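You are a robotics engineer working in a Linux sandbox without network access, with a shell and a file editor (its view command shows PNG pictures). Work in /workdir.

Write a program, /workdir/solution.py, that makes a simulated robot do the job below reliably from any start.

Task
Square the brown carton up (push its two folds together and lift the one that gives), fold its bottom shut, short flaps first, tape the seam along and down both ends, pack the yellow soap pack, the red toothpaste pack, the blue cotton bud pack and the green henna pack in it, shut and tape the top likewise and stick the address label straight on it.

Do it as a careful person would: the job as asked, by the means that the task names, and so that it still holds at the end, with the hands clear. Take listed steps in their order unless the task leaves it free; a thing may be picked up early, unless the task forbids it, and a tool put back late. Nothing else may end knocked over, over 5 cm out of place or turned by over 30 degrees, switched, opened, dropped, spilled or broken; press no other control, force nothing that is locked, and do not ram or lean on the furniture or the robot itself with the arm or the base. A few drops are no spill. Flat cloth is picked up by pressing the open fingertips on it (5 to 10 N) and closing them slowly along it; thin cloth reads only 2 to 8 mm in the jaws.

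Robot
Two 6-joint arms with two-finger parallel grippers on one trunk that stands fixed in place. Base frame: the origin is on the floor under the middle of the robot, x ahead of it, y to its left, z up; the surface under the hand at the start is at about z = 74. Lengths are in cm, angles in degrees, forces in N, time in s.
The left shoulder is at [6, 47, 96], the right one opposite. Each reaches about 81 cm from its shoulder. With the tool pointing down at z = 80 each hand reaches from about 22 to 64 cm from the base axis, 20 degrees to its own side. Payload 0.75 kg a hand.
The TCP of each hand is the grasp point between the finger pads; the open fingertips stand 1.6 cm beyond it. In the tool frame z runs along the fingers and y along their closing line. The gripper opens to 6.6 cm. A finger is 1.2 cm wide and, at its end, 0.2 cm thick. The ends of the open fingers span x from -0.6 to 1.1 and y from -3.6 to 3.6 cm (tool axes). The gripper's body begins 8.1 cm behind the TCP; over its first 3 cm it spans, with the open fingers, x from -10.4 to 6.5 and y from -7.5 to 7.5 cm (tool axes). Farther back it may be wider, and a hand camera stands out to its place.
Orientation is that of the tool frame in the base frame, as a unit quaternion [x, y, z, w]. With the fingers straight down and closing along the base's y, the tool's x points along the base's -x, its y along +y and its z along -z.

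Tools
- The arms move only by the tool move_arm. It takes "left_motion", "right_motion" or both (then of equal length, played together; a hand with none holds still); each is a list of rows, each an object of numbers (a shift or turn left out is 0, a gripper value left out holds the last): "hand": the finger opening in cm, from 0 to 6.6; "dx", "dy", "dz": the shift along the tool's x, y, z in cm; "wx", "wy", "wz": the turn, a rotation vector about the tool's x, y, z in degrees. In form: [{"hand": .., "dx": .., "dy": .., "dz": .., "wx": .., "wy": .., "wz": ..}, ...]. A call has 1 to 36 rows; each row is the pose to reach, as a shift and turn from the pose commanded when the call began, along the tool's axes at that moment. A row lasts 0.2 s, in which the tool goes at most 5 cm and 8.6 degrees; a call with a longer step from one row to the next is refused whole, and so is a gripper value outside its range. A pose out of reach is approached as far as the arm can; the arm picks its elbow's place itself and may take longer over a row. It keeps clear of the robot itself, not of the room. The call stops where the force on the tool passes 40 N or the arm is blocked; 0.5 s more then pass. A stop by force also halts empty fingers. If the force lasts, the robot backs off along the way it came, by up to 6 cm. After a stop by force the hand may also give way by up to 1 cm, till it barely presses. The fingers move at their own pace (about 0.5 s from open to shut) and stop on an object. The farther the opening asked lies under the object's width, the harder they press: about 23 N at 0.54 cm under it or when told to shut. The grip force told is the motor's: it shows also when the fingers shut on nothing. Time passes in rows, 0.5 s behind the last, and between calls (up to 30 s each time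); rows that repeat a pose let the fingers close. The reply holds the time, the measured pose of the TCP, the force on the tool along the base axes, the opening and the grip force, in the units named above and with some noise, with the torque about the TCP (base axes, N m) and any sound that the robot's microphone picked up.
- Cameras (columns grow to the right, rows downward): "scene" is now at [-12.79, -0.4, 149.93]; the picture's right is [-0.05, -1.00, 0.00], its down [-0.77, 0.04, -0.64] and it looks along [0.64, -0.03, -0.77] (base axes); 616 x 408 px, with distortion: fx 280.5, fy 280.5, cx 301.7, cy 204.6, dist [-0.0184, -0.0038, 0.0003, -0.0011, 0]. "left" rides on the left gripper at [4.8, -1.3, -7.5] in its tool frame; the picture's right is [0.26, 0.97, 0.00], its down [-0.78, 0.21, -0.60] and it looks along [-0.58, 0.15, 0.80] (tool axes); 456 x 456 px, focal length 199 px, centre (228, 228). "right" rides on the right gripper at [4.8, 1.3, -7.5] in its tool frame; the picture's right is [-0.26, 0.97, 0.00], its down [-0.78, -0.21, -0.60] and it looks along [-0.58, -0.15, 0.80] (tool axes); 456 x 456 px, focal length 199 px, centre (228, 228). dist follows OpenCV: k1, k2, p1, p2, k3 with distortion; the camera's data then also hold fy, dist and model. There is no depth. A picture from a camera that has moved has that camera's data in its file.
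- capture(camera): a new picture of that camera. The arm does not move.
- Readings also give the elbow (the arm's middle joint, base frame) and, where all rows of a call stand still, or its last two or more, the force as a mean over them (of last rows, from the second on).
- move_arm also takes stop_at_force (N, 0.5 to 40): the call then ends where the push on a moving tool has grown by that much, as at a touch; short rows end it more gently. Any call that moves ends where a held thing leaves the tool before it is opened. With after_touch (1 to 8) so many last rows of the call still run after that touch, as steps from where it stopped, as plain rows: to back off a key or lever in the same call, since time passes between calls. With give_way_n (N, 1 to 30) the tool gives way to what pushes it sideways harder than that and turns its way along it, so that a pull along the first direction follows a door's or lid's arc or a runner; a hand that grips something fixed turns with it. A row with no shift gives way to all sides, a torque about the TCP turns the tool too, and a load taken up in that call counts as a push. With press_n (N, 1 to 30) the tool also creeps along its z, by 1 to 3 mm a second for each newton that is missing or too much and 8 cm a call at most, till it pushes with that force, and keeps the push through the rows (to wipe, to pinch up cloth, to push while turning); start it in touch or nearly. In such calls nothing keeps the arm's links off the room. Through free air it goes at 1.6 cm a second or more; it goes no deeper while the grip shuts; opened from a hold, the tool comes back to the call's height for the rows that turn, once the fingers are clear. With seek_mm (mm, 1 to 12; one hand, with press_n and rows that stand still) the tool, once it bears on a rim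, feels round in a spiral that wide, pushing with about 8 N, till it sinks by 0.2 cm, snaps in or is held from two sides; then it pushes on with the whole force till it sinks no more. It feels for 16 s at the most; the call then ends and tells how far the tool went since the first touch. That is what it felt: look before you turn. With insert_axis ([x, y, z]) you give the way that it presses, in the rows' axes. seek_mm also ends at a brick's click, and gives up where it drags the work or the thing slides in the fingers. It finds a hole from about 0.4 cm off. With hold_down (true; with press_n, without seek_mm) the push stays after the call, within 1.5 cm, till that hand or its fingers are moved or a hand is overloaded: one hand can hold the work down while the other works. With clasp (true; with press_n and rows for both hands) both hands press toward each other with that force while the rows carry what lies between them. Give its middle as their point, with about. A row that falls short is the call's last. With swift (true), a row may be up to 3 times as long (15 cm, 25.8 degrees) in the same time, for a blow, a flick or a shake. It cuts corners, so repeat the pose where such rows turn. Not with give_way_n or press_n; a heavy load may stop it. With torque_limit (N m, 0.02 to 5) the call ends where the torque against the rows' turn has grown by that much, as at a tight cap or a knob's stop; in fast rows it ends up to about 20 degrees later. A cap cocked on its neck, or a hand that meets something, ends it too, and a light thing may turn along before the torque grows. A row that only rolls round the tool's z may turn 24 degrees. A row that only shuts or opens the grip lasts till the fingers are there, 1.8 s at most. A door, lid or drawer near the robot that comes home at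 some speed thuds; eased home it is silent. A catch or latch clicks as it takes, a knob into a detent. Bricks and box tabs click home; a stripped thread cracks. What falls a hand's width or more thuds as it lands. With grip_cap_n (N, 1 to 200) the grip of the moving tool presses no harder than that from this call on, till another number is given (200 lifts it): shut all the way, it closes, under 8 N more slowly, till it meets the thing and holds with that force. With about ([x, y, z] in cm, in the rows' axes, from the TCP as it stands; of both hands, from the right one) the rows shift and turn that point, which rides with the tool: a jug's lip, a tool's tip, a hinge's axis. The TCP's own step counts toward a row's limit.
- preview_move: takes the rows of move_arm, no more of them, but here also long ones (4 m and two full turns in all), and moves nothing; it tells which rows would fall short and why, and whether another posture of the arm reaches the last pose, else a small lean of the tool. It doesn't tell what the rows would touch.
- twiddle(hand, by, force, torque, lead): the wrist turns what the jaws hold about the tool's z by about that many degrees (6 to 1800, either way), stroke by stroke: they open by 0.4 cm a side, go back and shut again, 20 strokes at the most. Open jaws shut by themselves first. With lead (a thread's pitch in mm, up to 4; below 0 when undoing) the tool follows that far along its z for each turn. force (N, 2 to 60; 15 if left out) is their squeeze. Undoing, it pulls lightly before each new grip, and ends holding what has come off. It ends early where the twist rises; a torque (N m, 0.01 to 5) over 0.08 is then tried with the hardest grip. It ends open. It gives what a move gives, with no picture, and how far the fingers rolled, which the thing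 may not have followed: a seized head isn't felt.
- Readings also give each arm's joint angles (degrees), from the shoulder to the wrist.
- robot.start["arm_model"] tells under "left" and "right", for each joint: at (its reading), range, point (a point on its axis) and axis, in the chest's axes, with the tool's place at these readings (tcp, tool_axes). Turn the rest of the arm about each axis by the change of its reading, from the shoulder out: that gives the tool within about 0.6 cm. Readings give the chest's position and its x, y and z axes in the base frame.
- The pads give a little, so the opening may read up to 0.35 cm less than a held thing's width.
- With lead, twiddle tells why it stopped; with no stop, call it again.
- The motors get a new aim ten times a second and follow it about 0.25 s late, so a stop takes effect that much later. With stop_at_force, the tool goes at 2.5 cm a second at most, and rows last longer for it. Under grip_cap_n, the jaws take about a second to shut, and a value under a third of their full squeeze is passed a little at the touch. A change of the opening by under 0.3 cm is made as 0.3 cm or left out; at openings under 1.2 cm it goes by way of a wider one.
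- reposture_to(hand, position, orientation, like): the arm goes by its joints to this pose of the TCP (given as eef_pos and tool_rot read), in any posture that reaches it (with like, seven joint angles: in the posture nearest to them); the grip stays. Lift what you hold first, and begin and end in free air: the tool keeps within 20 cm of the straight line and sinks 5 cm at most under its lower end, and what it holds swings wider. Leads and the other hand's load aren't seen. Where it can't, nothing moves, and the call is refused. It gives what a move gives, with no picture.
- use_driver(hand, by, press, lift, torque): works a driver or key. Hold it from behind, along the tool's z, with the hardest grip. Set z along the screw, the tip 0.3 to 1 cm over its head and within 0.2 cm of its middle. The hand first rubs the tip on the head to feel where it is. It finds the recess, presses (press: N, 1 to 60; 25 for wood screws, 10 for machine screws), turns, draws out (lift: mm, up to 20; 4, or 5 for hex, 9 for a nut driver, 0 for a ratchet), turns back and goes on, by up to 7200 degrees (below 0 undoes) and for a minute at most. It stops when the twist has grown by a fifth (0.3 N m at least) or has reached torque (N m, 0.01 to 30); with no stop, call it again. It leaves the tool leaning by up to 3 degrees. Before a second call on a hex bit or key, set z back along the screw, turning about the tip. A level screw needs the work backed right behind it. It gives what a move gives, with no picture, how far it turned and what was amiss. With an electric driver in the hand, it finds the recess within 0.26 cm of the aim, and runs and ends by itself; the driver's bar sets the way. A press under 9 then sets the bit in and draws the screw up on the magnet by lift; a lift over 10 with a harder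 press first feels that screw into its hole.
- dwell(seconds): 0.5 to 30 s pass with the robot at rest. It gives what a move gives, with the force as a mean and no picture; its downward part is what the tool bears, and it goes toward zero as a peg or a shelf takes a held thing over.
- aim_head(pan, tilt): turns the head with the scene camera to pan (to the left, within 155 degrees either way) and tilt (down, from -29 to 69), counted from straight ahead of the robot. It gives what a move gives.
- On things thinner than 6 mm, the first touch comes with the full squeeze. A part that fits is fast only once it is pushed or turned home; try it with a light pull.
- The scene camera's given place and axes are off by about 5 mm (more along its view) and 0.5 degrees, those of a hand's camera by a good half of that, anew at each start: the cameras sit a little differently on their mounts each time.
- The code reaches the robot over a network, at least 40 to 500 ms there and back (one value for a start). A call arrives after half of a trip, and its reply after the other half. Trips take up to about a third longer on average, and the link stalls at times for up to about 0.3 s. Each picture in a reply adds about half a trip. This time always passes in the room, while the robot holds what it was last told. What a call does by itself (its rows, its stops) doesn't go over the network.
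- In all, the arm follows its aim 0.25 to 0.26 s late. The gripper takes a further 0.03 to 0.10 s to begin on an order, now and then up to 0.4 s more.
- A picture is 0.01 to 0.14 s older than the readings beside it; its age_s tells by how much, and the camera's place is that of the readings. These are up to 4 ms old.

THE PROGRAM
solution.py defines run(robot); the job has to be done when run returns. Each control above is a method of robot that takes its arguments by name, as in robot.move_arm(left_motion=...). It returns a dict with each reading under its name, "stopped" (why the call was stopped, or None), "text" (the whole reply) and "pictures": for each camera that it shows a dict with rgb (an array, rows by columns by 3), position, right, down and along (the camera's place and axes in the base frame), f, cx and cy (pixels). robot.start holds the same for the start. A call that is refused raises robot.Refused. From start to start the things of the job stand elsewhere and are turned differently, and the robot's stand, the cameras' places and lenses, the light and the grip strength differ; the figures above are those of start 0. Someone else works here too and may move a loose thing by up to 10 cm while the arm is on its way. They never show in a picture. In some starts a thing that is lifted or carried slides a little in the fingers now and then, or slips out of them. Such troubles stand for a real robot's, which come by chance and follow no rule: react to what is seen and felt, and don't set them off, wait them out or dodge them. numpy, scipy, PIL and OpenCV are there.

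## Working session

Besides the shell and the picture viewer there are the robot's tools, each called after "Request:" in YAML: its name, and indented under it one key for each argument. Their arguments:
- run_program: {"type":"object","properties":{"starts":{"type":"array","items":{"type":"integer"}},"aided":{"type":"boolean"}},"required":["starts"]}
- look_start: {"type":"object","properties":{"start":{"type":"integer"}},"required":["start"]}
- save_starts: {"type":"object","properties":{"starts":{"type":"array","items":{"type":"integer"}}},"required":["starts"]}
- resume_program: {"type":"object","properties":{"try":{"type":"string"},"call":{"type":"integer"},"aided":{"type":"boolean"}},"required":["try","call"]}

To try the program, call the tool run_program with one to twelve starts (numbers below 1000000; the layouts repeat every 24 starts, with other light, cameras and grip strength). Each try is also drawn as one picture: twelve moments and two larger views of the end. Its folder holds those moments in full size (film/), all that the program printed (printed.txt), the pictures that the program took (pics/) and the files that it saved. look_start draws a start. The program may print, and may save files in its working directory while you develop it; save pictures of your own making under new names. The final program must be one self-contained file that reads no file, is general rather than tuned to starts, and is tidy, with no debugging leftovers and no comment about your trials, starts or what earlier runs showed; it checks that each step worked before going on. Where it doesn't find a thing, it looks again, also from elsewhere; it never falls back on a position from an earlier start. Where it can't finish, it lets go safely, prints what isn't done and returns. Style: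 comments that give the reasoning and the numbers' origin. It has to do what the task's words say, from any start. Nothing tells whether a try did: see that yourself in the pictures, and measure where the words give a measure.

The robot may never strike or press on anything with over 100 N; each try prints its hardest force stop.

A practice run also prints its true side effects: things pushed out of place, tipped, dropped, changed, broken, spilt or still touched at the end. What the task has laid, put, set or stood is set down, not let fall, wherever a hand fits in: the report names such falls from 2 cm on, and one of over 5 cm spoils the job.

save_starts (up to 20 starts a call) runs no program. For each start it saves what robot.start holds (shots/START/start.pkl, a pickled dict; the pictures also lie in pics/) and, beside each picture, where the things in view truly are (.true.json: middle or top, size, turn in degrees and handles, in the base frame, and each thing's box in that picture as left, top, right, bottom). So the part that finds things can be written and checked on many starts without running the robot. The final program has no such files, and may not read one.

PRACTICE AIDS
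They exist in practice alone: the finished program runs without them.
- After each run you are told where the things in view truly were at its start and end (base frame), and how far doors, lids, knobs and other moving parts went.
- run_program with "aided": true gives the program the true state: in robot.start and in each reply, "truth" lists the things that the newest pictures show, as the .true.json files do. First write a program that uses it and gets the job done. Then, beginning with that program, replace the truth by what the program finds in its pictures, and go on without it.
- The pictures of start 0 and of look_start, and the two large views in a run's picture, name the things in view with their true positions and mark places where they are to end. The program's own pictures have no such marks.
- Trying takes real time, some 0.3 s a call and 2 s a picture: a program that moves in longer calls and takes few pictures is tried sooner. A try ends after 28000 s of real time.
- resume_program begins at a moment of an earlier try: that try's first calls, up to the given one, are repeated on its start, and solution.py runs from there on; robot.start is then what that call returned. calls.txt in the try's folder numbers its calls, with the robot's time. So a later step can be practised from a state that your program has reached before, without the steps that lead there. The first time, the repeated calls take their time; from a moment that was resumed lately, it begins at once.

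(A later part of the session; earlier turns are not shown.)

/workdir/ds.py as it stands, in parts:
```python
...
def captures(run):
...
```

```bash
cd /workdir; sed -n 360,700p src/job.py
```

```text
        # A fingertip is 1.7 cm wide, so its corner touches first.
        return self.touch(side, point + (gap + 0.85 * abs(R[:, 0] @ normal)) * normal, R,
                          -push * crease_torque(angle, rest) / 5.8 * normal, 0)

    def fold_long_flaps(self, *sides):
        """Comes at the flaps from the side, under them if they are spread, and keeps them pressed flat.
        The carton slides more easily than a flap folds, so one alone needs the other hand pressing it down."""
        near = {side: self.on_long_flap(side, -90, 0, 1.2) for side in sides}
        back = lambda out, up: {side: (p + out * SIDE[side] * self.box.n + up * UP, R, 0) for side, (p, R, _) in near.items()}
        first = min(self.box.flaps[OWN_FLAP[side]] for side in sides)
        way = together([{side: self.on_long_flap(side, angle, push) for side in sides}
                        for angle, push in ((first, 1), (-35, 1), (-18, 1), (0, 1), (15, 1), (30, 1), (50, 0.9), (70, 0.7), (90, 0.9))
                        if angle >= first])
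        self.travel(then=way, **back(5, 10))
        self.go(**together([back(4, 0), near]))
        self.go(step=1, **way)

    def fold_top_short_flaps(self):
        """The packs leave room to overbend the far flap only. The left hand keeps the near one down
        on the packs, which also keeps the carton still, until a long flap lies over it."""
        box = self.box
        R = aim(box.yaw, 45)

        def on_near_flap(angle, radius, force, gap=0.0):
            point, normal = box.on_flap(NEAR, angle, radius)
            return self.touch("left", point + 2.7 * box.n + (gap + 0.85 * abs(R[:, 0] @ normal)) * normal, R, -force * normal, 0)
        far_hand = lambda *how: self.straddle(box, "right", *how, lean=12)
        self.travel(left=on_near_flap(0, 9, 0, 5), right=far_hand(6, 9, 6.6))
        self.go(left=on_near_flap(0, 5.5, 0, 2), right=far_hand(*self.SWEEP[0], 6.6))
        self.go(step=1, left=[on_near_flap(*how) for how in ((30, 5.5, 4), (60, 5.5, 4), (90, 5.2, 5), (106, 5, 22))],
                right=[far_hand(out, height, 6.6) for out, height in self.SWEEP[1:]])
        self.go(hold=30, right=far_hand(0, -2.2, 0.6))
        self.go(step=1.5, right=[far_hand(0, -2.2, grip) for grip in (2, 4, 6)] + [far_hand(0, 4, 6), far_hand(0, 10, 6)])

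    def shut(self):
        """Folds the long flaps over the short ones. They spring half open again, less so after 15 s flat."""
        def step(attempt):
            box = self.box
            if box.stance == UPRIGHT and min(box.flaps[:2]) < 85:
                self.fold_top_short_flaps()
                self.fold_long_flaps("right")
                self.go(step=1, right=self.on_long_flap("right", 90, 2.1))
                self.go(step=1.5, left=self.off("left", 2.5 * UP - 1.5 * box.u, 5 * UP - 6 * box.u, 14 * UP - 6 * box.u + 3 * box.n))
                self.fold_long_flaps("left")
            else:
                self.fold_long_flaps(*SIDE)
            self.arms.wait(12)
            self.box = box.but(flaps=(90, 90, 0, 0))
            self.go(step=1.5, **together([{side: self.on_long_flap(side, *how) for side in SIDE} for how in ((75, 0.3), (50, 0, 1.5))]))
            self.go(**{side: self.shifted(side, 5 * UP + 7 * s * box.n) for side, s in SIDE.items()})
            self.park()
            self.look(box.but(flaps=(95, 95, 54, 54)))
        self.attempts("folding the long flaps", lambda: min(self.box.flaps[2:]) > 42, step)

    def hold_flaps(self, press):
        """The left hand presses the flaps shut at the near end, one finger on each."""
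        box = self.box
        hand = lambda lift, force, grip: self.touch("left", box.top - 6.5 * box.u + (0.6 + lift) * UP, aim(box.yaw, 45), -force * UP, grip)
        self.travel(left=hand(9, 0, 6))
        self.go(step=1, left=[hand(4, 0, 6), hand(2, 7, 5.5), hand(0, press, 5)])

    # ------------------------------------------------------------ taping

    def take_gun(self):
        """Takes the handle like a pencil, close to the roll. The gun then tips in the jaws until the
        handle's end rests against the hand, which makes the hold firm."""
        for attempt in range(3):
            centre, yaw = self.eyes.gun()
            R = aim(yaw, 48, 180)
            grip = centre + turn(UP, yaw) @ GUN_GRIP
            self.travel(right=(grip + 12 * UP, R, 6))
            self.go(right=(grip + 4 * UP, R))
            centre, yaw = self.eyes.gun_close(centre, yaw)
            R = aim(yaw, 48, 180)
            grip = centre + turn(UP, yaw) @ GUN_GRIP
            self.go(step=1.5, right=(grip, R))
            self.settle("right")
            self.jaws("right", 0, 4)
            self.gun_home = centre, yaw
            self.arms.loaded = True
            self.go(step=1.5, right=(grip + 15 * UP, R))
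            self.roller, self.gun_in_hand = self.eyes.held_gun()
            return

    def twist(self, force):
        """The gun twists about the hand's axis, so that the roller gives way by 0.37 cm for each newton."""
        way = unit(np.cross(UP, self.roller))
        return -0.37 * (force @ way) * way

    def with_gun(self, point, axes, force=NO_FORCE):
        R = axes @ self.gun_in_hand.T
        return self.touch("right", point, R, force, at=self.roller + self.twist(R.T @ force))

    def put_gun_back(self):
        centre, yaw = self.gun_home
        axes = turn(UP, yaw)
        place = centre + axes @ ROLLER
        self.travel(right=self.with_gun(place + 13 * UP, axes))
        self.roller, self.gun_in_hand = self.eyes.held_gun()
        self.go(step=1.5, right=self.with_gun(place + 3 * UP, axes))
        self.arms.go(step=0.7, right=self.with_gun(place - 0.3 * UP, axes))
        self.arms.loaded = False
        self.jaws("right", 5)
        self.go(right=self.shifted("right", 9 * UP - 4 * self.arms.cmd["right"][1][:, 2]))
        self.park("right")

    def roller_at(self, along, height, pitch, force=NO_FORCE):
        """along: from the middle of the carton's top toward the robot."""
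        box = self.box
        return self.with_gun(box.top - along * box.u + height * UP + self.aside * box.n, gun_axes(box.yaw + 180, pitch), force)

    def follow_gun(self, force):
        """The gun may pivot in the jaws, which takes the roller off the seam."""
        roller, _ = self.eyes.held_gun()
        across = self.gun_in_hand[:, 2]
        self.roller = self.roller + ((roller - self.roller - self.twist(self.arms.cmd["right"][1].T @ force)) @ across) * across

    def tape_far_wall(self):
        """The gun leans over the roller, so that the plate behind it clears the rim. The tape takes only
        in line with the seam, and is then heard unrolling."""
        u, roller = self.box.u, self.roller_at
        self.go(step=1.5, right=[roller(-15.5, 2, 94), roller(-15.5, 0, 100)])
        self.roller, self.gun_in_hand = self.eyes.held_gun()
        self.arms.trim("right")
        push = 5
        for self.aside in (0, 1.4, -1.4, 0):
            self.go(step=1.5, right=roller(-14.8, -5.8, 111))
            self.arms.heard = ""
            # The roller must not sink while it is pressed on, for the tape parts where its way turns round.
            self.go(step=0.7, hold=6, right=roller(-END, -4, 111, -push * u))
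            self.go(step=0.5, right=roller(-END, 0.5, 109, -push * u))
            # Where the wall really is: the arm and the gun share the give like two springs in a row.
            lead = END - (self.arms.cmd["right"][0] + self.arms.cmd["right"][1] @ self.roller - self.box.top) @ u
            gone = END - (self.where("right", self.roller) - self.box.top) @ u
            slid = np.clip(gone - 0.31 * push * (lead - gone) / (lead - 0.31 * push), -2, 2)
            self.box = self.box.but(x=self.box.x - slid * u[0], y=self.box.y - slid * u[1])
            if "rip" in self.arms.heard:
                return
            self.go(step=1, right=roller(-14.8, -0.5, 109))
        raise Trouble("the tape does not stick to the far wall")

    def tape_near_wall(self):
        u, roller, first = self.box.u, self.roller_at, self.aside
        self.go(step=0.5, right=[roller(11.5, 1.5, 31, -3 * UP - u), roller(13.6, 2.2, 28)])
        self.roller, self.gun_in_hand = self.eyes.held_gun()
        for self.aside in (first, first + 1.4, first - 1.4):
            self.go(step=0.7, right=roller(13.6, 0.3, 26))
            self.arms.heard = ""
            self.go(step=0.5, right=[roller(END, -0.7, 25, 6 * u), roller(END, -5.3, 25, 6 * u)])
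            if "rip" in self.arms.heard:
                return
            self.go(step=0.7, right=roller(13.8, -4, 25))
        raise Trouble("the tape does not stick to the near wall")

    def lay_strip(self, press):
        """One strip: up the far wall, along the seam and down the near wall. The left hand holds the flaps
        shut at the near end and, once the tape has passed the middle, from the side. Its fingers slip on
        card, so the carton stays put only by its friction on the table: 0.35 of the hand's press."""
        u, n, roller = self.box.u, self.box.n, self.roller_at
        side_hold = lambda aside, lift, force: self.touch("left", self.box.top + 3 * u + aside * n + (0.5 + lift) * UP,
                                                          aim(self.box.yaw - 46, 40), -force * UP, 0)
        self.aside, down = 0.0, -5 * UP - u
        way = [roller(-13, -5, 111), roller(0, 1, 80), roller(11, 1, 35), roller(13, -4, 25)]
        self.travel(then=dict(right=way), right=roller(-15.5, 6, 86))
        self.tape_far_wall()
        self.go(step=0.7, right=[roller(-END, 1.5, 106, -2 * u), roller(-12.4, 3, 102), roller(-10.3, 2.7, 96)])
        self.go(step=0.7, right=[roller(-9.5, 1.4, 92, -5 * UP), roller(1.5, 1.4, 80, down)])
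        self.go(step=2, left=self.off("left", 2.5 * UP, 3 * UP - 3 * u + 12 * n))
        self.travel(left=side_hold(9, 3, 0))
        self.go(step=1, left=[side_hold(5.2, 1.5, 0), side_hold(5.2, 0, press - 6)])
        self.follow_gun(down)
        self.go(step=0.8, right=[roller(6, 1.4, 60, down), roller(10, 1.5, 36, down)])
        self.go(step=1, left=[side_hold(5.2, 1, 0), side_hold(1.5, 1, 0), side_hold(1.5, 0, press)])
        self.follow_gun(down)
        self.tape_near_wall()
        # The tape parts at the blade once the gun has drawn some 8 cm of it free.
        self.arms.go(step=1, right=[roller(14, -4, 40), roller(17, -3, 58)])

    def tape(self):
        def step(attempt):
            self.shift_to(self.tape_place)
            self.shut()
            # Bottom up, the carton stands on two flaps, which sway from about 20 N on.
            press = 17 if self.box.stance == INVERTED else 22
            self.hold_flaps(press)
            self.take_gun()
            u, n, roller = self.box.u, self.box.n, self.roller_at
            self.lay_strip(press)
            self.arms.go(step=2, right=roller(17, 8, 60))
            self.go(step=2, left=self.off("left", 3 * UP, 7 * UP + 8 * n))
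            self.park("left")
            self.travel(right=self.with_gun(self.box.top + 12 * UP - 12 * n - 4 * u, gun_axes(self.box.yaw + 180, 65)))
            self.put_gun_back()
            self.look(self.box.but(flaps=(90, 90, 90, 90)))
        self.attempts("taping", lambda: min(self.box.flaps[2:]) > 80, step, tries=1)

    # ------------------------------------------------------------ filling

    def turn_over(self):
        """Clasps the long walls and turns the carton end over end: the right hand rolls, the left is the pivot."""
        def step(attempt):
            start, goal = self.box, Carton(UPRIGHT, **self.pack_place)

            def hands(k, force, gap=0.0, lift=0.0):
                box = start.between(goal, k)
                rolled = turn(box.n, 180 * (k - 1))
                clear = max((RIM_LONG + FLAP) * cos(180 * k), -(RIM_LONG + CARD) * cos(180 * k)) + 11.35 * sin(180 * k)
                c = vec(box.x, box.y, TABLE + clear + lift) + rolled @ UP
                return dict(left=self.touch("left", c + (8.25 + gap) * box.n, aim(box.yaw - 64, 32), -force * box.n, 0),
                            right=self.touch("right", c - (8.25 + gap) * box.n, rolled @ aim(box.yaw + 90, 28 * (2 * k - 1)),
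                                             force * box.n, 6.6))
            way = together([hands(k, 10, lift=3) for k in np.linspace(0, 1, 13)])
            self.travel(then=way, **hands(0, 0, 3.5, 8))
            self.confirm()
            self.go(**hands(0, 0, 2.5))
            self.go(step=1, **hands(0, 10))
            self.go(step=2, swing=7, **way)
            self.go(step=0.7, **hands(1, 10))
            self.go(step=1, **hands(1, 0, 3))
            self.go(**hands(1, 0, 5, 14))
            self.park()
            self.look(goal)
        self.attempts("turning the carton over", lambda: self.box.stance == UPRIGHT, step)

    def spread_long_flaps(self):
        """Bends both long flaps outward, since the hand is as wide as the carton."""
        def step(attempt):
            box = self.box

            def hands(angle, radius, gap, push=0.0):
                poses = {}
                for side, which in OWN_FLAP.items():
                    point, normal = box.on_flap(which, angle, radius)
                    force = push * crease_torque(-angle, 0) / radius
                    R = aim(box.yaw - 90 * SIDE[side], 68, 90)
                    if side == "left":
                        R = turn(box.n, -15) @ R
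                    poses[side] = self.touch(side, point - (CARD + gap) * normal, R, force * normal, 0)
                return poses
            way = together([hands(*how) for how in ((0, 5, 2.8), (0, 5, 1.5, 1), (-30, 5, 0.5, 0.7), (-55, 5, 0, 0.7), (-95, 5, 0, 0.7))])
            self.travel(then=way, **hands(0, 11, 3))
            self.confirm()
            self.go(step=1, **way)
            self.go(step=1.5, **together([hands(-70, 6, 1), hands(-50, 8, 2), hands(-15, 13, 1)]))
            self.park()
            self.look(box.but(flaps=(0, 0, -48, -48)))
        self.attempts("spreading the flaps", lambda: max(self.box.flaps[2:]) < -30, step)

    def pack(self, name, aside, floor):
        """Two packs side by side and two on top of them, all lengthwise and toward the near end, so that
        the far flap can swing down past them."""
        length, width, height, _ = PACKS[name]
        centre, yaw = self.eyes.pack(name)
        for attempt in range(3):
            grip = centre + (height / 2 - 0.5) * UP
            R = within_reach("left", [grip + 16 * UP], aim(yaw, 82), heading(yaw + 90), most=20)
            self.travel(left=(grip + 12 * UP, R, 6.6))
            self.go(left=(grip + 4 * UP, R))
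            centre, yaw = self.eyes.pack_close(name, centre, yaw)
            grip = centre + (height / 2 - 0.5) * UP
            R = turn(UP, wrap(yaw + 90 - azimuth(R[:, 1]))) @ R
            self.go(left=(grip + 3 * UP, R))
            self.settle("left")
            self.go(step=1, left=self.shifted("left", -3 * UP))
            self.jaws("left", 0, 4)
            if abs(self.arms.opening("left") - width) < 0.45:
                break
        self.arms.loaded = True
        self.go(left=(vec(grip[0], grip[1], 94), R))
        box = self.look()
        # The hand leans toward the carton's middle, so that the outer finger's knuckle clears the wall.
        R = turn(box.u, math.copysign(10, aside)) @ turn(UP, box.yaw - yaw) @ R
        place = box.centre - 2.3 * box.u + aside * box.n + (floor + height - 0.5 - RIM_SHORT) * UP
        above = lambda z: (place - (z - place[2]) * vec(*(R[:2, 2] * 0.3), -1), R)
        self.go(left=above(94))
        self.go(step=1.5, left=above(88))
        self.settle("left")
        self.go(step=1, left=(place, R))
        self.arms.loaded = False
        self.jaws("left", width + 0.8)
        self.go(step=2, left=above(95))
        self.go(left=self.shifted("left", vec(0, 22, 3)))

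    def fill(self):
        self.shift_to(self.pack_place)
        self.spread_long_flaps()
        for name, aside, floor in zip(PACKS, (2.7, -3.0, 2.9, -3.0), (0.1, 0.1, 3.3, 3.3)):
            self.park("left")
            self.pack(name, aside, floor)
        self.park("left")
        self.look()

    # ------------------------------------------------------------ the label

    def label(self):
        """Takes the label by the end that overhangs its feeder and lays it along the seam on the right flap."""
        centre, yaw = self.eyes.label()
        along = heading(yaw)
        R = aim(yaw, 20 + 2 * np.clip(46.5 - centre[0], 0, 6), 90)
        pinch = centre - (5.7 - 1.7) * along
        q = arm_postures("right", pinch - 4 * along + 8 * UP - R @ TIP, R)[0][1]
        self.arms.repost("right", q)
        self.go(right=self.touch("right", pinch - 4 * along, R, grip=3))
        self.settle("right")
        self.eyes.label_close()
        self.go(step=1, right=self.shifted("right", 4 * along))
        self.jaws("right", 0, 4)
        self.go(step=0.7, right=[self.shifted("right", -back * along + up * UP) for back, up in ((1, 2), (3, 5), (4, 9))])
        self.eyes.label_close()
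        box = self.box
        R = aim(box.yaw, 14, 90)
        place = box.top - 3.6 * box.n - 4.8 * box.u
        self.go(step=2, right=[(vec(42, -35, 98), self.arms.cmd["right"][1]), self.touch("right", place + 9 * UP + box.u, R)])
        self.eyes.label_close()
        self.go(step=0.7, right=[self.touch("right", place + up * UP + 0.15 * up * box.u, R) for up in (5, 0.7)])
        from_side = aim(box.yaw - 60, 45)
        dab = lambda along, aside, lift, force=0: self.touch("left", box.top + along * box.u + aside * box.n + lift * UP,
                                                             from_side, -force * UP, 0)
        self.travel(left=dab(3.5, -2.6, 6))
        self.go(step=1, left=dab(3.5, -2.6, 0, 6))
        self.jaws("right", 1)
        self.go(step=0.7, right=[self.shifted("right", -4.5 * box.u), self.shifted("right", -7 * box.u + 5 * UP)])
        self.go(right=[self.shifted("right", 10 * UP), self.shifted("right", 10 * UP + vec(12, -28, 0))])
        self.go(step=1, left=dab(3.5, -2.6, 3))
        for along in (1.5, -1.5, -4.3):
            self.go(step=1.5, left=[dab(along, -3.6, 2.5), dab(along, -3.6, 0, 5), dab(along, -3.6, 2.5)])
        self.go(left=self.shifted("left", 8 * UP))
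        self.park("left")
        self.look()

    def steps(self):
        return [("finding the carton", self.survey),
                ("squaring the carton up", self.square_up),
                ("standing it bottom up", self.stand_up),
                ("folding the bottom's short flaps", self.fold_bottom_short_flaps),
                ("shutting and taping the bottom", self.tape),
                ("turning it over", self.turn_over),
                ("packing", self.fill),
                ("shutting and taping the top", self.tape),
                ("moving it for the label", lambda: self.shift_to(self.label_place)),
                ("sticking the label on", self.label)]
```

```bash
cd /workdir; cat src/dev.py ev.py ds.py exp/v5.py; cat dry2.py
```

```text
# ======== development only
import pickle, sys
np.set_printoptions(precision=1, suppress=True, linewidth=200)
FULL={"soap":"yellow soap pack","toothpaste":"red toothpaste pack","cotton buds":"blue cotton bud pack","henna":"green henna pack"}
def fmt(b): return f"{b.stance[:3]} {b.x:.1f},{b.y:.1f} y{b.yaw:.0f} c{b.corner:.0f} f{'/'.join(f'{a:.0f}' for a in b.flaps)}"
def true_carton(truth,expected):
    T={t['name'][13:]:t for t in truth if t['name'].startswith('brown carton')}
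    th=next(((180-T[n]['now'] if n[0]=='b' else T[n]['now']) for n in ('left wall','right wall','back wall') if n in T),None)
    seen=th is not None
    if not seen: th=expected.corner if expected.stance==LYING else 90
    w=vec(cos(th),0,sin(th)); U=vec(1,0,0); V=vec(0,1,0); P=[];Q=[]
    for n,t in T.items():
        k=n.split()
        if k[-1:]!=['flap']: continue
        m={'left':-11*U,'right':11*U,'front':-7.5*w,'back':7.5*w}[k[0]]; e=(4.8 if k[0] in('front','back') else 4.42)*(1 if k[1]=='top' else -1)
        out={'left':vec(-sin(th),0,cos(th)),'right':vec(sin(th),0,-cos(th)),'front':vec(0,0,-1),'back':vec(0,0,1)}[k[0]]
        ax=np.cross(V*np.sign(e),-out); p=m+e*V+0.175*out
        P+=[p+5*ax,p-5*ax]; Q+=[vec(*t['pivot'])+5*vec(*t['axis']),vec(*t['pivot'])-5*vec(*t['axis'])]
    if '' in T and 'inside' in T:
        c=vec(*T['']['centre']); d=vec(*T['inside']['top'])-c; h=heading(T['']['yaw'])
        if len(P)>=4:
            M=Rot.align_vectors(np.array(Q)-np.mean(Q,0),np.array(P)-np.mean(P,0))[0].as_matrix(); h=h*np.sign(h@M[:,0])
        elif np.cross(h,d)[2]*0+(np.cross(UP,h)@d if d[2]<6 else -np.cross(UP,h)@d)*(1 if d[2]>0 else -1)<0: h=-h
        m=-7.5*w-vec(0,0,.175); P+=[m,m+vec(0,-4.2,7.65)]; Q+=[c,c+d]
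        if len(P)<6: P+=[m+8*U,m-8*U]; Q+=[c+8*h,c-8*h]
    if len(P)<4:
        if 'back wall' in T and 'left wall' in T and th<5:
            a,b_=vec(*T['left wall']['centre']),vec(*T['back wall']['centre']); u=unit(level(b_-a)); m=a+3.5*u
            b=Carton(LYING,m[0],m[1],azimuth(u),th); b.tilt=0; b.unseen=''; return b
        return None
    P=np.array(P);Q=np.array(Q); R=Rot.align_vectors(Q-Q.mean(0),P-P.mean(0))[0].as_matrix(); c=Q.mean(0)-R@P.mean(0)
    u,v,n=R.T
    if abs(v[2])<0.5:
        m=c-7.5*R@w; b=Carton(LYING,m[0],m[1],azimuth(u),th); b.tilt=math.degrees(math.acos(min(1,n[2]))); b.unseen='' if seen else 'c'; return b
    s=1 if wrap(azimuth(u)-expected.yaw)**2<90**2 else -1
    end='top' if v[2]>0 else 'bottom'; L=np.cross(UP,s*u)@n>0
    order=(('left','right') if s>0 else ('right','left'))+(('back','front') if L else ('front','back'))
    fl=[T[f'{o} {end} flap']['now'] if f'{o} {end} flap' in T else e for o,e in zip(order,expected.flaps)]
    a=R@w; k=(azimuth(a)-azimuth(s*u))%180
    b=Carton(UPRIGHT if v[2]>0 else INVERTED,c[0],c[1],expected.yaw+wrap(azimuth(s*u)-expected.yaw),k,fl); b.tilt=math.degrees(math.acos(min(1,abs(v[2])))); b.z=c[2]
    b.unseen=('' if seen else 'c')+''.join(str(i) for i,o in enumerate(order) if f'{o} {end} flap' not in T)
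    return b
def true_gun(g,R):
    c=vec(*g['centre']); h=vec(*g['handles'][0])
    G=Rot.align_vectors([unit(c-h),-R[:,1]],[unit([9.4,1.7,0]),[0,1,0]],weights=[100,1])[0].as_matrix()
    return c+G@ROLLER,G
def ang(r): return ' '.join(f"{''.join(w[0] for w in t['name'].split()[2:])}{t['now']:.0f}" for t in sorted(r.get('truth',[]),key=lambda t:t['name']) if 'now' in t and (abs(t['now'])>1) and t['name'].split()[2:] not in (['back','wall'],['right','wall']))
def rel(job,side):
    b=true_carton(job.arms.last['truth'],job.box); d=job.where(side)-b.centre
    return vec(d@b.u,d@b.n,d[2]-4.8),job.arms.pose(side)[0]-job.arms.cmd[side][0]
class TruthEyes:
    def __init__(s,arms): s.arms=arms; s.robot=arms.robot
    def T(s,cam='scene'): return {t['name']:t for t in s.robot.capture(camera=cam)['truth']}
    def survey(s):
        b=s.T()['beige parts board']
        return b['centre'][0]-(21.5 if abs(b['yaw'])>45 else 12), b['centre'][1]-(6.6 if abs(b['yaw'])>45 else 13.2)
    def learn_room(s): s.T()
    def sight_fingertips(s): s.T()
    def label_close(s): s.T(); s.T('right')
    def still_there(s,expected):
        b=true_carton(s.T().values(),expected); return b is None or b.near(expected,1.5,5)
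    def flat_carton(s): return s.carton(Carton(LYING,40,0,-90,2))
    def carton(s,expected):
        b=true_carton(s.T().values(),expected)
        if b is None: print('   unseen'); return expected
        if not QUIET or b.tilt>2: print('  ',fmt(b),f't{b.tilt:.0f}' if b.tilt>2 else '')
        return b
    def gun(s):
        T=s.T(); g=T.get('red tape gun')
        if g: return vec(*g['centre']),g['yaw']
        l=T['address label']; return vec(*l['centre'])+turn(UP,l['yaw']+90)@vec(-3.5,13.8,-4.6),l['yaw']+90
    def gun_close(s,c,yaw):
        g=s.T('right').get('red tape gun'); return (vec(*g['centre']),g['yaw']) if g else (c,yaw)
    def held_gun(s):
        s.T('right'); g=s.T().get('red tape gun')
        if not g: print('   gun unseen'); return getattr(s,'hg',(vec(12.3,3.5,14.1),aim(0,38,180).T))
        p,R=s.arms.pose('right'); r,G=true_gun(g,R); H=R.T@G
        s.hg=R.T@(r-p),H; return s.hg
    def pack(s,name): t=s.T()[FULL[name]]; return vec(*t['centre']),wrap(t['yaw']+30,180)-30
    def pack_close(s,name,c,yaw):
        t=s.T('left').get(FULL[name]); return (vec(*t['centre']),yaw+wrap(t['yaw']-yaw,180)) if t else (c,yaw)
    def label(s): t=s.T()['address label']; return vec(*t['centre']),t['yaw']+90
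class Log:
    def __init__(s,robot): s.r=robot; s.start=robot.start; s.Refused=robot.Refused; s.log=[]; s.job=None; s.memo=None
    def __getattr__(s,n):
        f=getattr(s.r,n)
        def g(**k):
            before=dict(s.job.arms.cmd) if s.job else None
            r=f(**k)
            e={a:b for a,b in r.items() if a not in('pictures','text')}
            fr=sys._getframe(1); st=[]
            while fr: st.append((fr.f_code.co_name,fr.f_lineno)); fr=fr.f_back
            e.update(bias=dict(s.job.arms.bias) if s.job else None,call=n,args=k,cmd0=before,memo=s.memo,stack=st[:9]); s.memo=None
            if n=='capture':
                e['pic']=dict(r['pictures'][k['camera']]); e['cmd0']=before
                if not FAKE: e['pic']['rgb']=cv2.imencode('.png',e['pic']['rgb'])[1].tobytes()
                fr=sys._getframe(1)
                while fr:
                    if 'expected' in fr.f_locals and fr.f_locals['expected'] is not None: b=fr.f_locals['expected']; e['expected']=(b.stance,b.x,b.y,b.yaw,b.corner,b.flaps); break
                    fr=fr.f_back
            if r.get('heard') and VERB: print(f"{BASE+len(s.log)+1}:"+''.join(w.strip()[0] for w in str(r['heard']).split(',')),end=' ')
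            s.log.append(e)
            return r
        return g
QUIET=False; FAKE=False; VERB=False; BASE=0; FIRST=0; LAST=99; STATE=None
def enc(v):
    if isinstance(v,Carton): return ('C',v.stance,float(v.x),float(v.y),float(v.yaw),float(v.corner),tuple(map(float,v.flaps)))
    if isinstance(v,np.ndarray): return ('A',v.tolist())
    if isinstance(v,dict): return ('D',{k:enc(x) for k,x in v.items()})
    if isinstance(v,(tuple,list)): return ('T',[enc(x) for x in v])
    return ('V',v.item() if isinstance(v,np.generic) else v)
def dec(v):
    return Carton(*v[1:]) if v[0]=='C' else np.array(v[1]) if v[0]=='A' else {k:dec(x) for k,x in v[1].items()} if v[0]=='D' else tuple(dec(x) for x in v[1]) if v[0]=='T' else v[1]
def run(robot):
    L=Log(robot); job=Job(L); L.job=job
    if STATE:
        S=dec(STATE); job.arms.cmd=S.pop('cmd'); job.arms.sent=dict(job.arms.cmd); job.arms.__dict__.update(S.pop('arms',{})); job.eyes.__dict__.update(S.pop('eyes')); job.__dict__.update(S); open('base.txt','w').write(str(BASE))
    try:
        for i,(name,f) in enumerate(job.steps()):
            if i<FIRST: continue
            if i>FIRST or i==0:
                if i:
                    S={k:v for k,v in job.__dict__.items() if k not in('robot','arms','eyes')}; S['cmd']=job.arms.cmd; S['arms']={k:getattr(job.arms,k) for k in('sent','bias','drag')}
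                    S['eyes']={k:v for k,v in job.eyes.__dict__.items() if k in getattr(job.eyes,'KEEP',())}
                    L.memo=(i,enc(S)); job.arms.last=L.dwell(seconds=0.5)
            if i>LAST: break
            print(f"#{i} {name[:22]} @{BASE+len(L.log)} t={job.arms.last.get('t',0):.0f}")
            f()
    except Trouble as t: print('FAILED',str(t)[:200])
    except Exception as t:
        import traceback; print(''.join(traceback.format_tb(t.__traceback__)[-2:]),repr(t)[:300])
    finally:
        if not FAKE: pickle.dump(L.log,open('log.pkl','wb'))
import sys,pickle,json,glob,time
exec(open('/workdir/src/core.py').read()+open('/workdir/src/model.py').read()+open('/workdir/src/eyes.py').read())
from ds import captures,sheet
np.set_printoptions(precision=1,suppress=True,linewidth=200)
def shot(s): return pickle.load(open(f'/workdir/shots/{s}/start.pkl','rb'))
COL=dict(white=(255,255,255),dark=(0,0,0),card=(150,90,40),board=(255,150,255),tape=(255,140,0),red=(255,0,0),yellow=(255,255,0),green=(0,200,0),blue=(0,80,255))
def classes(v):
    im=sum(v.share[k][...,None]*np.array(c) for k,c in COL.items())+(1-sum(v.share.values()))[...,None]*np.array((0,255,255))
    return im.astype(np.uint8)
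def shown(v): return np.clip(v.rgb*235,0,255).astype(np.uint8)
_d=open('/workdir/src/dev.py').read(); exec(_d[:_d.index('class TruthEyes')].replace('precision=1','precision=1'))
exec(open('/workdir/src/job.py').read().split('def crease_torque')[0])
def draw(v,box,z=3,pad=25,col=(0,255,255)):
    P=box.panels(); at=v.pixels(box.corners().reshape(-1,3)); c=(at.min(0)+at.max(0))/2; lo=np.maximum(c-(85,80),0).astype(int)
    im=cv2.resize(shown(v)[lo[1]:lo[1]+160,lo[0]:lo[0]+170],None,fx=z,fy=z,interpolation=cv2.INTER_CUBIC)
    for p in P:
        c0=p[0]; q=(v.pixels(np.array([c0,c0+p[1],c0+p[1]+p[2],c0+p[2]]))-lo+.5)*z-.5
        cv2.polylines(im,[np.int32(q*16)],True,col,1,cv2.LINE_AA,4)
    return im
class Replay:
    """stands in for Arms: hands out given pictures"""
    def __init__(s,start): s.last=start; s.offset={k:np.zeros(6) for k in SIDE}; s.pics=dict(start['pictures'])
    reading=Arms.reading; joints=Arms.joints; angles=Arms.angles; pose=Arms.pose
    def correct(s,side,o): s.offset[side]=o
    def picture(s,cam): return s.pics[cam]
    def show(s,c):
        s.pics[c['cam']]=c['pic']
        if c['last']: s.last=c['last']
def shot_truth(s):
    T={}
    for f in glob.glob(f'/workdir/shots/{s}/pics/*.true.json'):
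        d=json.load(open(f))
        for t in next(x for x in d.values() if isinstance(x,list) and x and isinstance(x[0],dict)): T[t['name']]=t
    return T
"""dataset: captures of the logged runs"""
import pickle,glob,os,cv2,numpy as np
def captures(run):
    r,_,st=str(run).partition('_'); d=glob.glob(f'/workdir/runs/{int(r):03d}_start'+(st or '*'))[0]; L=pickle.load(open(d+'/log.pkl','rb')); base=int(open(d+'/base.txt').read()) if os.path.exists(d+'/base.txt') else 0
    last=None; out=[]
    for k,e in enumerate(L):
        if 'left_eef_pos' in e: last=e
        if e['call']=='capture':
            p=dict(e['pic']); p['rgb']=cv2.imdecode(np.frombuffer(p['rgb'],np.uint8),1)
            names=[n for n,_ in e['stack'] if n not in('g','T','picture','shot')]
            nxt=next((x for x in L[k+1:] if 'left_eef_pos' in x),None)
            out.append(dict(n=base+k+1,cam=e['args']['camera'],pic=p,truth=e.get('truth'),last=last,who=names[0],stack=names,expected=e.get('expected'),cmd=e['cmd0'],next=nxt))
    return out
def sheet(ims,cols,name='t',scale=1):
    from PIL import Image
    ims=[cv2.resize(m,None,fx=scale,fy=scale,interpolation=cv2.INTER_CUBIC) if scale!=1 else m for m in ims]
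    h=max(m.shape[0] for m in ims); w=max(m.shape[1] for m in ims); W=np.zeros((h*((len(ims)+cols-1)//cols),w*cols,3),np.uint8)
    for i,m in enumerate(ims): W[i//cols*h:i//cols*h+m.shape[0],i%cols*w:i%cols*w+m.shape[1]]=m
    Image.fromarray(W).save(f'/workdir/v/{name}.png'); print(W.shape)
exec(open('/workdir/ev.py').read())
for S in range(20):
    A=Replay(shot(S)); E=Eyes(A); T=shot_truth(S); t=time.time()
    b=E.flat_carton(); tb=true_carton(T.values(),b); edge=E.table_edge(); o=f'{S} {time.time()-t:.1f}s '+(f'carton {b.x-tb.x:.1f},{b.y-tb.y:.1f},{b.yaw-tb.yaw:.0f}' if tb else fmt(b))+f' c{b.corner:.0f} edge {edge:.1f}'
    if 'beige parts board' in T: o+=f"({T['beige parts board']['centre'][0]-edge:.0f})"
    for n in PACKS:
        r=E.pack(n,edge); tt=T[FULL[n]]; o+=f" | {r[0][0]-tt['centre'][0]:.1f},{r[0][1]-tt['centre'][1]:.1f},{wrap(r[1]-tt['yaw'],180):.0f}" if r else ' | none'
    r=E.label(); tt=T['address label']; o+=f" | L {r[0][0]-tt['centre'][0]:.1f},{r[0][1]-tt['centre'][1]:.1f},{wrap(r[1]-tt['yaw']-90,180):.0f}" if r else ' | none'
    g=E.gun(); o+=f" | G {(turn(UP,-tt['yaw']-90)@(g[0]-tt['centre']))[:2]} {g[1]-tt['yaw']-90:.0f}" if g else ' | none'
    print(o)
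#!/usr/bin/env python3
"""dry2.py START [first last] : whole job on a kinematic stand-in; reports reach, joint margins, near misses"""
import sys,pickle,glob,json,numpy as np,math,linecache
from scipy.spatial.transform import Rotation as Rot
from dry import hand_points
G={}; exec(compile(open('/workdir/solution.py').read(),'solution.py','exec'),G); G['FAKE']=True
globals().update({k:G[k] for k in 'vec Carton LYING INVERTED UPRIGHT turn UP aim ROLLER arm_postures JOINT_LO JOINT_HI angle_between FULL PACKS wrap heading'.split()})
S=int(sys.argv[1]); T={}
for f in glob.glob(f'/workdir/shots/{S}/pics/*.true.json'):
    d=json.load(open(f)); d=d if isinstance(d,list) else d.get('things',d)
    for t in d: T[t['name']]=t
lab=T['address label']; gy=lab['yaw']+90
GUN=(vec(*lab['centre'])+turn(UP,gy)@vec(-3.2,13.8,-4.6),gy)
OFF,H=vec(12.5,3.5,14.2),aim(0,38,180).T
GP=np.array([(3.6+5.3*G['cos'](a),1+5.3*G['sin'](a),z) for a in range(0,360,20) for z in (-2.9,2.9)]+[(x,y,z) for x in (-15,-11,-7) for y in (-2.9,-.7) for z in (-1.5,1.5)]+[(x,y,z) for x in (4,7,10,13) for y in (-4.6,-3,-0.7) for z in (-2.9,2.9)])
class DryEyes:
    def __init__(s,arms): s.arms=arms
    def survey(s):
        b=T.get('beige parts board',dict(centre=[48.8,25.8],yaw=90)); e=b['centre'][0]-(21.5 if abs(b['yaw'])>45 else 12)
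        F.boxes['leaflet']=(vec(e+49,3,88),(3,20,15),turn([0,1,0],17)); return e,b['centre'][1]-(6.6 if abs(b['yaw'])>45 else 13.2)
    def flat_carton(s):
        t=T.get('brown carton',dict(centre=[45,4],yaw=-90)); return s.carton(Carton(LYING,*t['centre'][:2],t['yaw'],2))
    def carton(s,b): F.box=b; return b
    def gun(s): return GUN
    def gun_close(s,c,y): return c,y
    def held_gun(s): F.carry=OFF+(GP-ROLLER)@H.T; return OFF,H
    def pack(s,n): t=T[FULL[n]]; F.width=PACKS[n][1]; F.boxes.pop(n[:4],0); return vec(*t['centre']),wrap(t['yaw']+30,180)-30
    def pack_close(s,n,c,y): return c,y
    def label(s): return vec(*lab['centre']),gy
    def __getattr__(s,n):
        if n=='KEEP' or n.startswith('__'): raise AttributeError
        return lambda *a,**k: True
class Fake:
    class Refused(Exception): pass
    def __init__(s):
        s.start=pickle.load(open(f'/workdir/shots/{S}/start.pkl','rb')); s.t=0; s.box=None; s.carry=None; s.width=0
        s.cmd={k:(vec(*s.start[k+'_eef_pos']),Rot.from_quat(s.start[k+'_tool_rot']).as_matrix()) for k in('left','right')}
        s.q={k:np.delete(np.array(s.start[k+'_joint angles']),2) for k in s.cmd}; s.g={k:6.6 for k in s.cmd}
        I=np.eye(3); R=turn(UP,gy)
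        s.boxes=dict(table=(vec(0,0,64),(200,200,10),I),platform=(vec(0,0,73),(17,60,10),I),roll=(GUN[0]+R@vec(3.6,1,0),(5,5,2.9),R),handle=(GUN[0]+R@vec(-9,-1.8,0),(6.5,1.2,1.5),R),feeder=(vec(*lab['centre'])+R@vec(3,0,-4),(5.5,5,4),R))
        for n,f in FULL.items(): t=T[f]; s.boxes[n[:4]]=(vec(*t['centre']),np.array(t['size'])/2,turn(UP,t['yaw']))
    def reply(s):
        r=dict(stopped=None,t=s.t)
        for k,(p,R) in s.cmd.items():
            r[k+'_eef_pos']=list(p); r[k+'_tool_rot']=list(Rot.from_matrix(R).as_quat()); r[k+'_joint angles']=list(np.insert(s.q[k],2,0)); r[k+'_opening']=max(s.g[k],s.width if k=='left' else 0)
        r['heard']='rip snap'
        return r
    def dwell(s,seconds): return s.reply()
    def aim_head(s,**k): return s.reply()
    def reposture_to(s,hand,position,orientation,like):
        q=np.delete(np.array(like),2); print(f'      repost {hand} dq={np.round(q-s.q[hand])} {s.at()[0]}')
        s.cmd[hand]=(np.array(position),Rot.from_quat(orientation).as_matrix()); s.q[hand]=q; s.t+=3; return s.reply()
    def at(s):
        fr=sys._getframe(2); st=[]
        while fr: st.append((fr.f_code.co_name,fr.f_lineno)); fr=fr.f_back
        free=any(n=='travel' for n,_ in st); n,l=next((n,l) for n,l in st if n not in('g','play','go','travel','repost','park','settle','move_arm','reposture_to'))
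        return f"{n}:{l-OFFSET}{'T' if free else ''}",free
    def move_arm(s,**kw):
        out=[]; clouds={}; where,free=s.at()
        n=max(len(v) for k,v in kw.items() if k.endswith('_motion')); s.t+=0.2*n+1
        boxes=dict(s.boxes); pan=s.box.panels() if s.box else []
        for k in s.cmd:
            rows=kw.get(k+'_motion'); p0,R0=s.cmd[k]
            HP=lambda: np.r_[hand_points(s.g[k]),s.carry if k=='right' and s.carry is not None else np.zeros((0,3))]
            if not rows: clouds[k]=[p0+HP()@R0.T]*n; continue
            spare=99; marg=999; pitch=999; jump=0; low={}; clouds[k]=[]; pp,RR=p0,R0
            for r in rows:
                p=p0+R0@np.array([r.get(a,0) for a in('dx','dy','dz')]); R=R0@Rot.from_rotvec([r.get(a,0) for a in('wx','wy','wz')],degrees=True).as_matrix()
                if np.linalg.norm(p-pp)>5 or angle_between(R,RR)>8.6: out.append('STEP TOO LONG')
                pp,RR=p,R; s.g[k]=r.get('hand',s.g[k])
                if k=='right' and s.g[k]>4: s.carry=None
                both,sp=arm_postures(k,p,R); q=min(both,key=lambda q:np.abs(q-s.q[k]).sum())
                spare=min(spare,sp); m=np.minimum(q-JOINT_LO,JOINT_HI-q)
                if m.min()<marg: marg=m.min(); mj=m.argmin()+1
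                pitch=min(pitch,abs(q[4])); jump=max(jump,np.abs(q-s.q[k]).max()); s.q[k]=q
                P=p+HP()@R.T; clouds[k].append(P); Q=P if free else P[16:]
                for nm,(c,h,M) in boxes.items():
                    if nm in('roll','handle') and s.carry is not None: continue
                    d=np.abs((Q-c)@M)-h; d=np.where((d<0).all(1),d.max(1),np.linalg.norm(np.maximum(d,0),axis=1)).min(); low[nm]=min(low.get(nm,99),d)
                if free:
                    for o,a,b in pan:
                        X=Q-o; e=X-np.clip(X@a/(a@a),0,1)[:,None]*a-np.clip(X@b/(b@b),0,1)[:,None]*b; low['CARTON']=min(low.get('CARTON',99),np.linalg.norm(e,axis=1).min())
            s.cmd[k]=(p,R)
            lim=2.5 if free else 0.8
            fl=[f'sp{spare:.1f}']*int(spare<2)+[f'm{marg:.0f}(j{mj})']*int(marg<7)+[f'pit{pitch:.0f}']*int(pitch<10)+[f'jmp{jump:.0f}']*int(jump>20)+[f'{a}={b:.1f}' for a,b in low.items() if b<lim]
            if fl: out.append(k[0]+' '+' '.join(fl))
        hh=min(np.linalg.norm(a[::2,None]-b[None,::2],axis=2).min() for a,b in zip(*clouds.values()))
        if hh<4: out.append(f'HANDS {hh:.1f}')
        if out: print(f"   {where} "+' | '.join(out))
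        return s.reply()
OFFSET=next(i for i,l in enumerate(open('/workdir/solution.py')) if '- the job' in l)-2
F=Fake(); G['Eyes']=DryEyes; G['STATE']=None; G['FIRST']=0; G['LAST']=99; G['run'](F); print('time',F.t)
```

```bash
cd /workdir; cat exp/x2.py; cat > exp/v6.py <<'E'
exec(open('/workdir/ev.py').read())
for S in (1,11,16):
    C=captures(f'66_{S}'); print(S,len(C),''.join(c['cam'][0] for c in C))
E
python3 exp/v6.py; cat exp/v3.py | head -80
```

```text
HULL=np.array([(0,0,1.6),(0,7.5,-9),(0,-7.5,-9),(7,0,-8.5),(-11.5,0,-11),(0,0,-20),(0,5,-5),(0,-5,-5)],float)
def steps(self):
    def go():
        self.arms.last=self.robot.aim_head(pan=0,tilt=48); self.park(); b=self.eyes.flat_carton()
        c=vec(b.x,b.y,TABLE)+7.5*b.u; rng=np.random.default_rng(1)
        for side,s in SIDE.items():
            n=0
            while n<16:
                R=aim(-s*rng.uniform(-10,110),rng.uniform(20,88),rng.choice([0,90,-90,180])+rng.uniform(-15,15))
                along=R@unit([-.58,.15*s,.8]); 
                if along[2]>-.62: continue
                p=c+vec(*rng.uniform(-4,4,2),0)-rng.uniform(22,30)*along-R@vec(4.8,-1.3*s,-7.5)
                H=p+HULL@R.T
                if H[:,2].min()<86 or H[:,0].min()<22 or H[:,0].max()>c[0]+17: continue
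                try: q=posture(side,p,R,near=self.arms.joints(side),margin=8)
                except OutOfReach: continue
                if abs(q[4])<18 or arm_postures(side,p,R)[1]<2: continue
                try:
                    self.travel(**{side:(p+6*UP,R,6.6)}); self.go(**{side:(p,R,6.6 if n%2 else 0)})
                except (Trouble,self.robot.Refused) as t: print(side,str(t)[:80]); continue
                self.arms.wait(.5)
                self.robot.capture(camera=side)
                if n%2==0: self.robot.capture(camera='scene')
                self.arms.wait(.5); n+=1
                self.arms.go(**{side:self.shifted(side,6*UP)})
            self.park(side)
        self.eyes.T()
    return [('calib data',go)]
Job.steps=steps
1 50 slsllsllsllsllsllsllsllslrsrrsrrsrrsrrsrrsrrsrrsrs
11 50 slsllsllsllsllsllsllsllslrsrrsrrsrrsrrsrrsrrsrrsrs
16 50 slsllsllsllsllsllsllsllslrsrrsrrsrrsrrsrrsrrsrrsrs
exec(open('/workdir/ev.py').read())
np.set_printoptions(precision=2)
D=pickle.load(open('exp/cal.pkl','rb'))
def mk(d): v=View.__new__(View); v.__dict__.update(d['v']); return v
def torque(side,q):
    p,R,J=arm_chain(side,q); ms=[(J[2][0],.8),((J[2][0]+J[3][0])/2,.7),(J[3][0]+9*R[:,2]-1.0*R[:,0],1.0)]
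    return np.array([sum(np.cross(m-o,vec(0,0,-9.8*w))@a/100 for k,(m,w) in enumerate(ms) if k>=(0,0,1,2,2,2)[j]) for j,(o,a) in enumerate(J)])
for (S,side),L in D.items():
    for d in L: d['tq']=torque(side,d['q']); d['V']=mk(d)
def hand(x,side,d,mode):
    q=d['q']+x[:6]
    if 'g' in mode: q=q+x[18:24]*d['tq']
    if 's' in mode: q=q+x[24:30]*np.tanh(d['tq']/vec(1,1,1,.05,.05,.02))
    if 'l' in mode: q=q+x[30:36]*(d['q']-(50,30,80,0,0,0))/100
    p,R,_=arm_chain(side,q)
    if 'b' in mode: B=Rot.from_rotvec(x[15:18],degrees=True).as_matrix(); p=SHOULDER[side]+x[12:15]+B@(p-SHOULDER[side]); R=B@R
    return p,R
def res(x,side,d,mode):
    p,R=hand(x,side,d,mode); o,A=d['cam']
    if 'm' in mode: o=o+x[6:9]; A=Rot.from_rotvec(x[9:12],degrees=True).as_matrix()@A
    return ((d['V'].moved(p+R@o,R@A).pixels(d['pts'])-d['at'])*d['nr']).sum(1)
PR=np.r_[[4]*6,[.3]*3,[.5]*3,[.5]*3,[1]*3,[1]*6,[1]*6,[2]*6]
if __name__=='__main__':
  for (S,side),L in D.items():
    for mode in ('j','jm','jmg','jms','jml','jmb','jmgslb'):
        f=lambda x:np.r_[np.concatenate([res(x,side,d,mode)/.5 for d in L]),5*x/PR]
        x=least_squares(f,np.zeros(36),loss='soft_l1').x; r=np.concatenate([res(x,side,d,mode) for d in L])
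        print(S,side[0],mode,'%.2f %.2f'%(np.median(np.abs(r)),np.percentile(np.abs(r),90)),np.round(x[:6],1),*[(c,x[a:a+6].round(2).tolist()) for c,a in zip('mbgsl',(6,12,18,24,30)) if c==mode[-1] and len(mode)<5])
```

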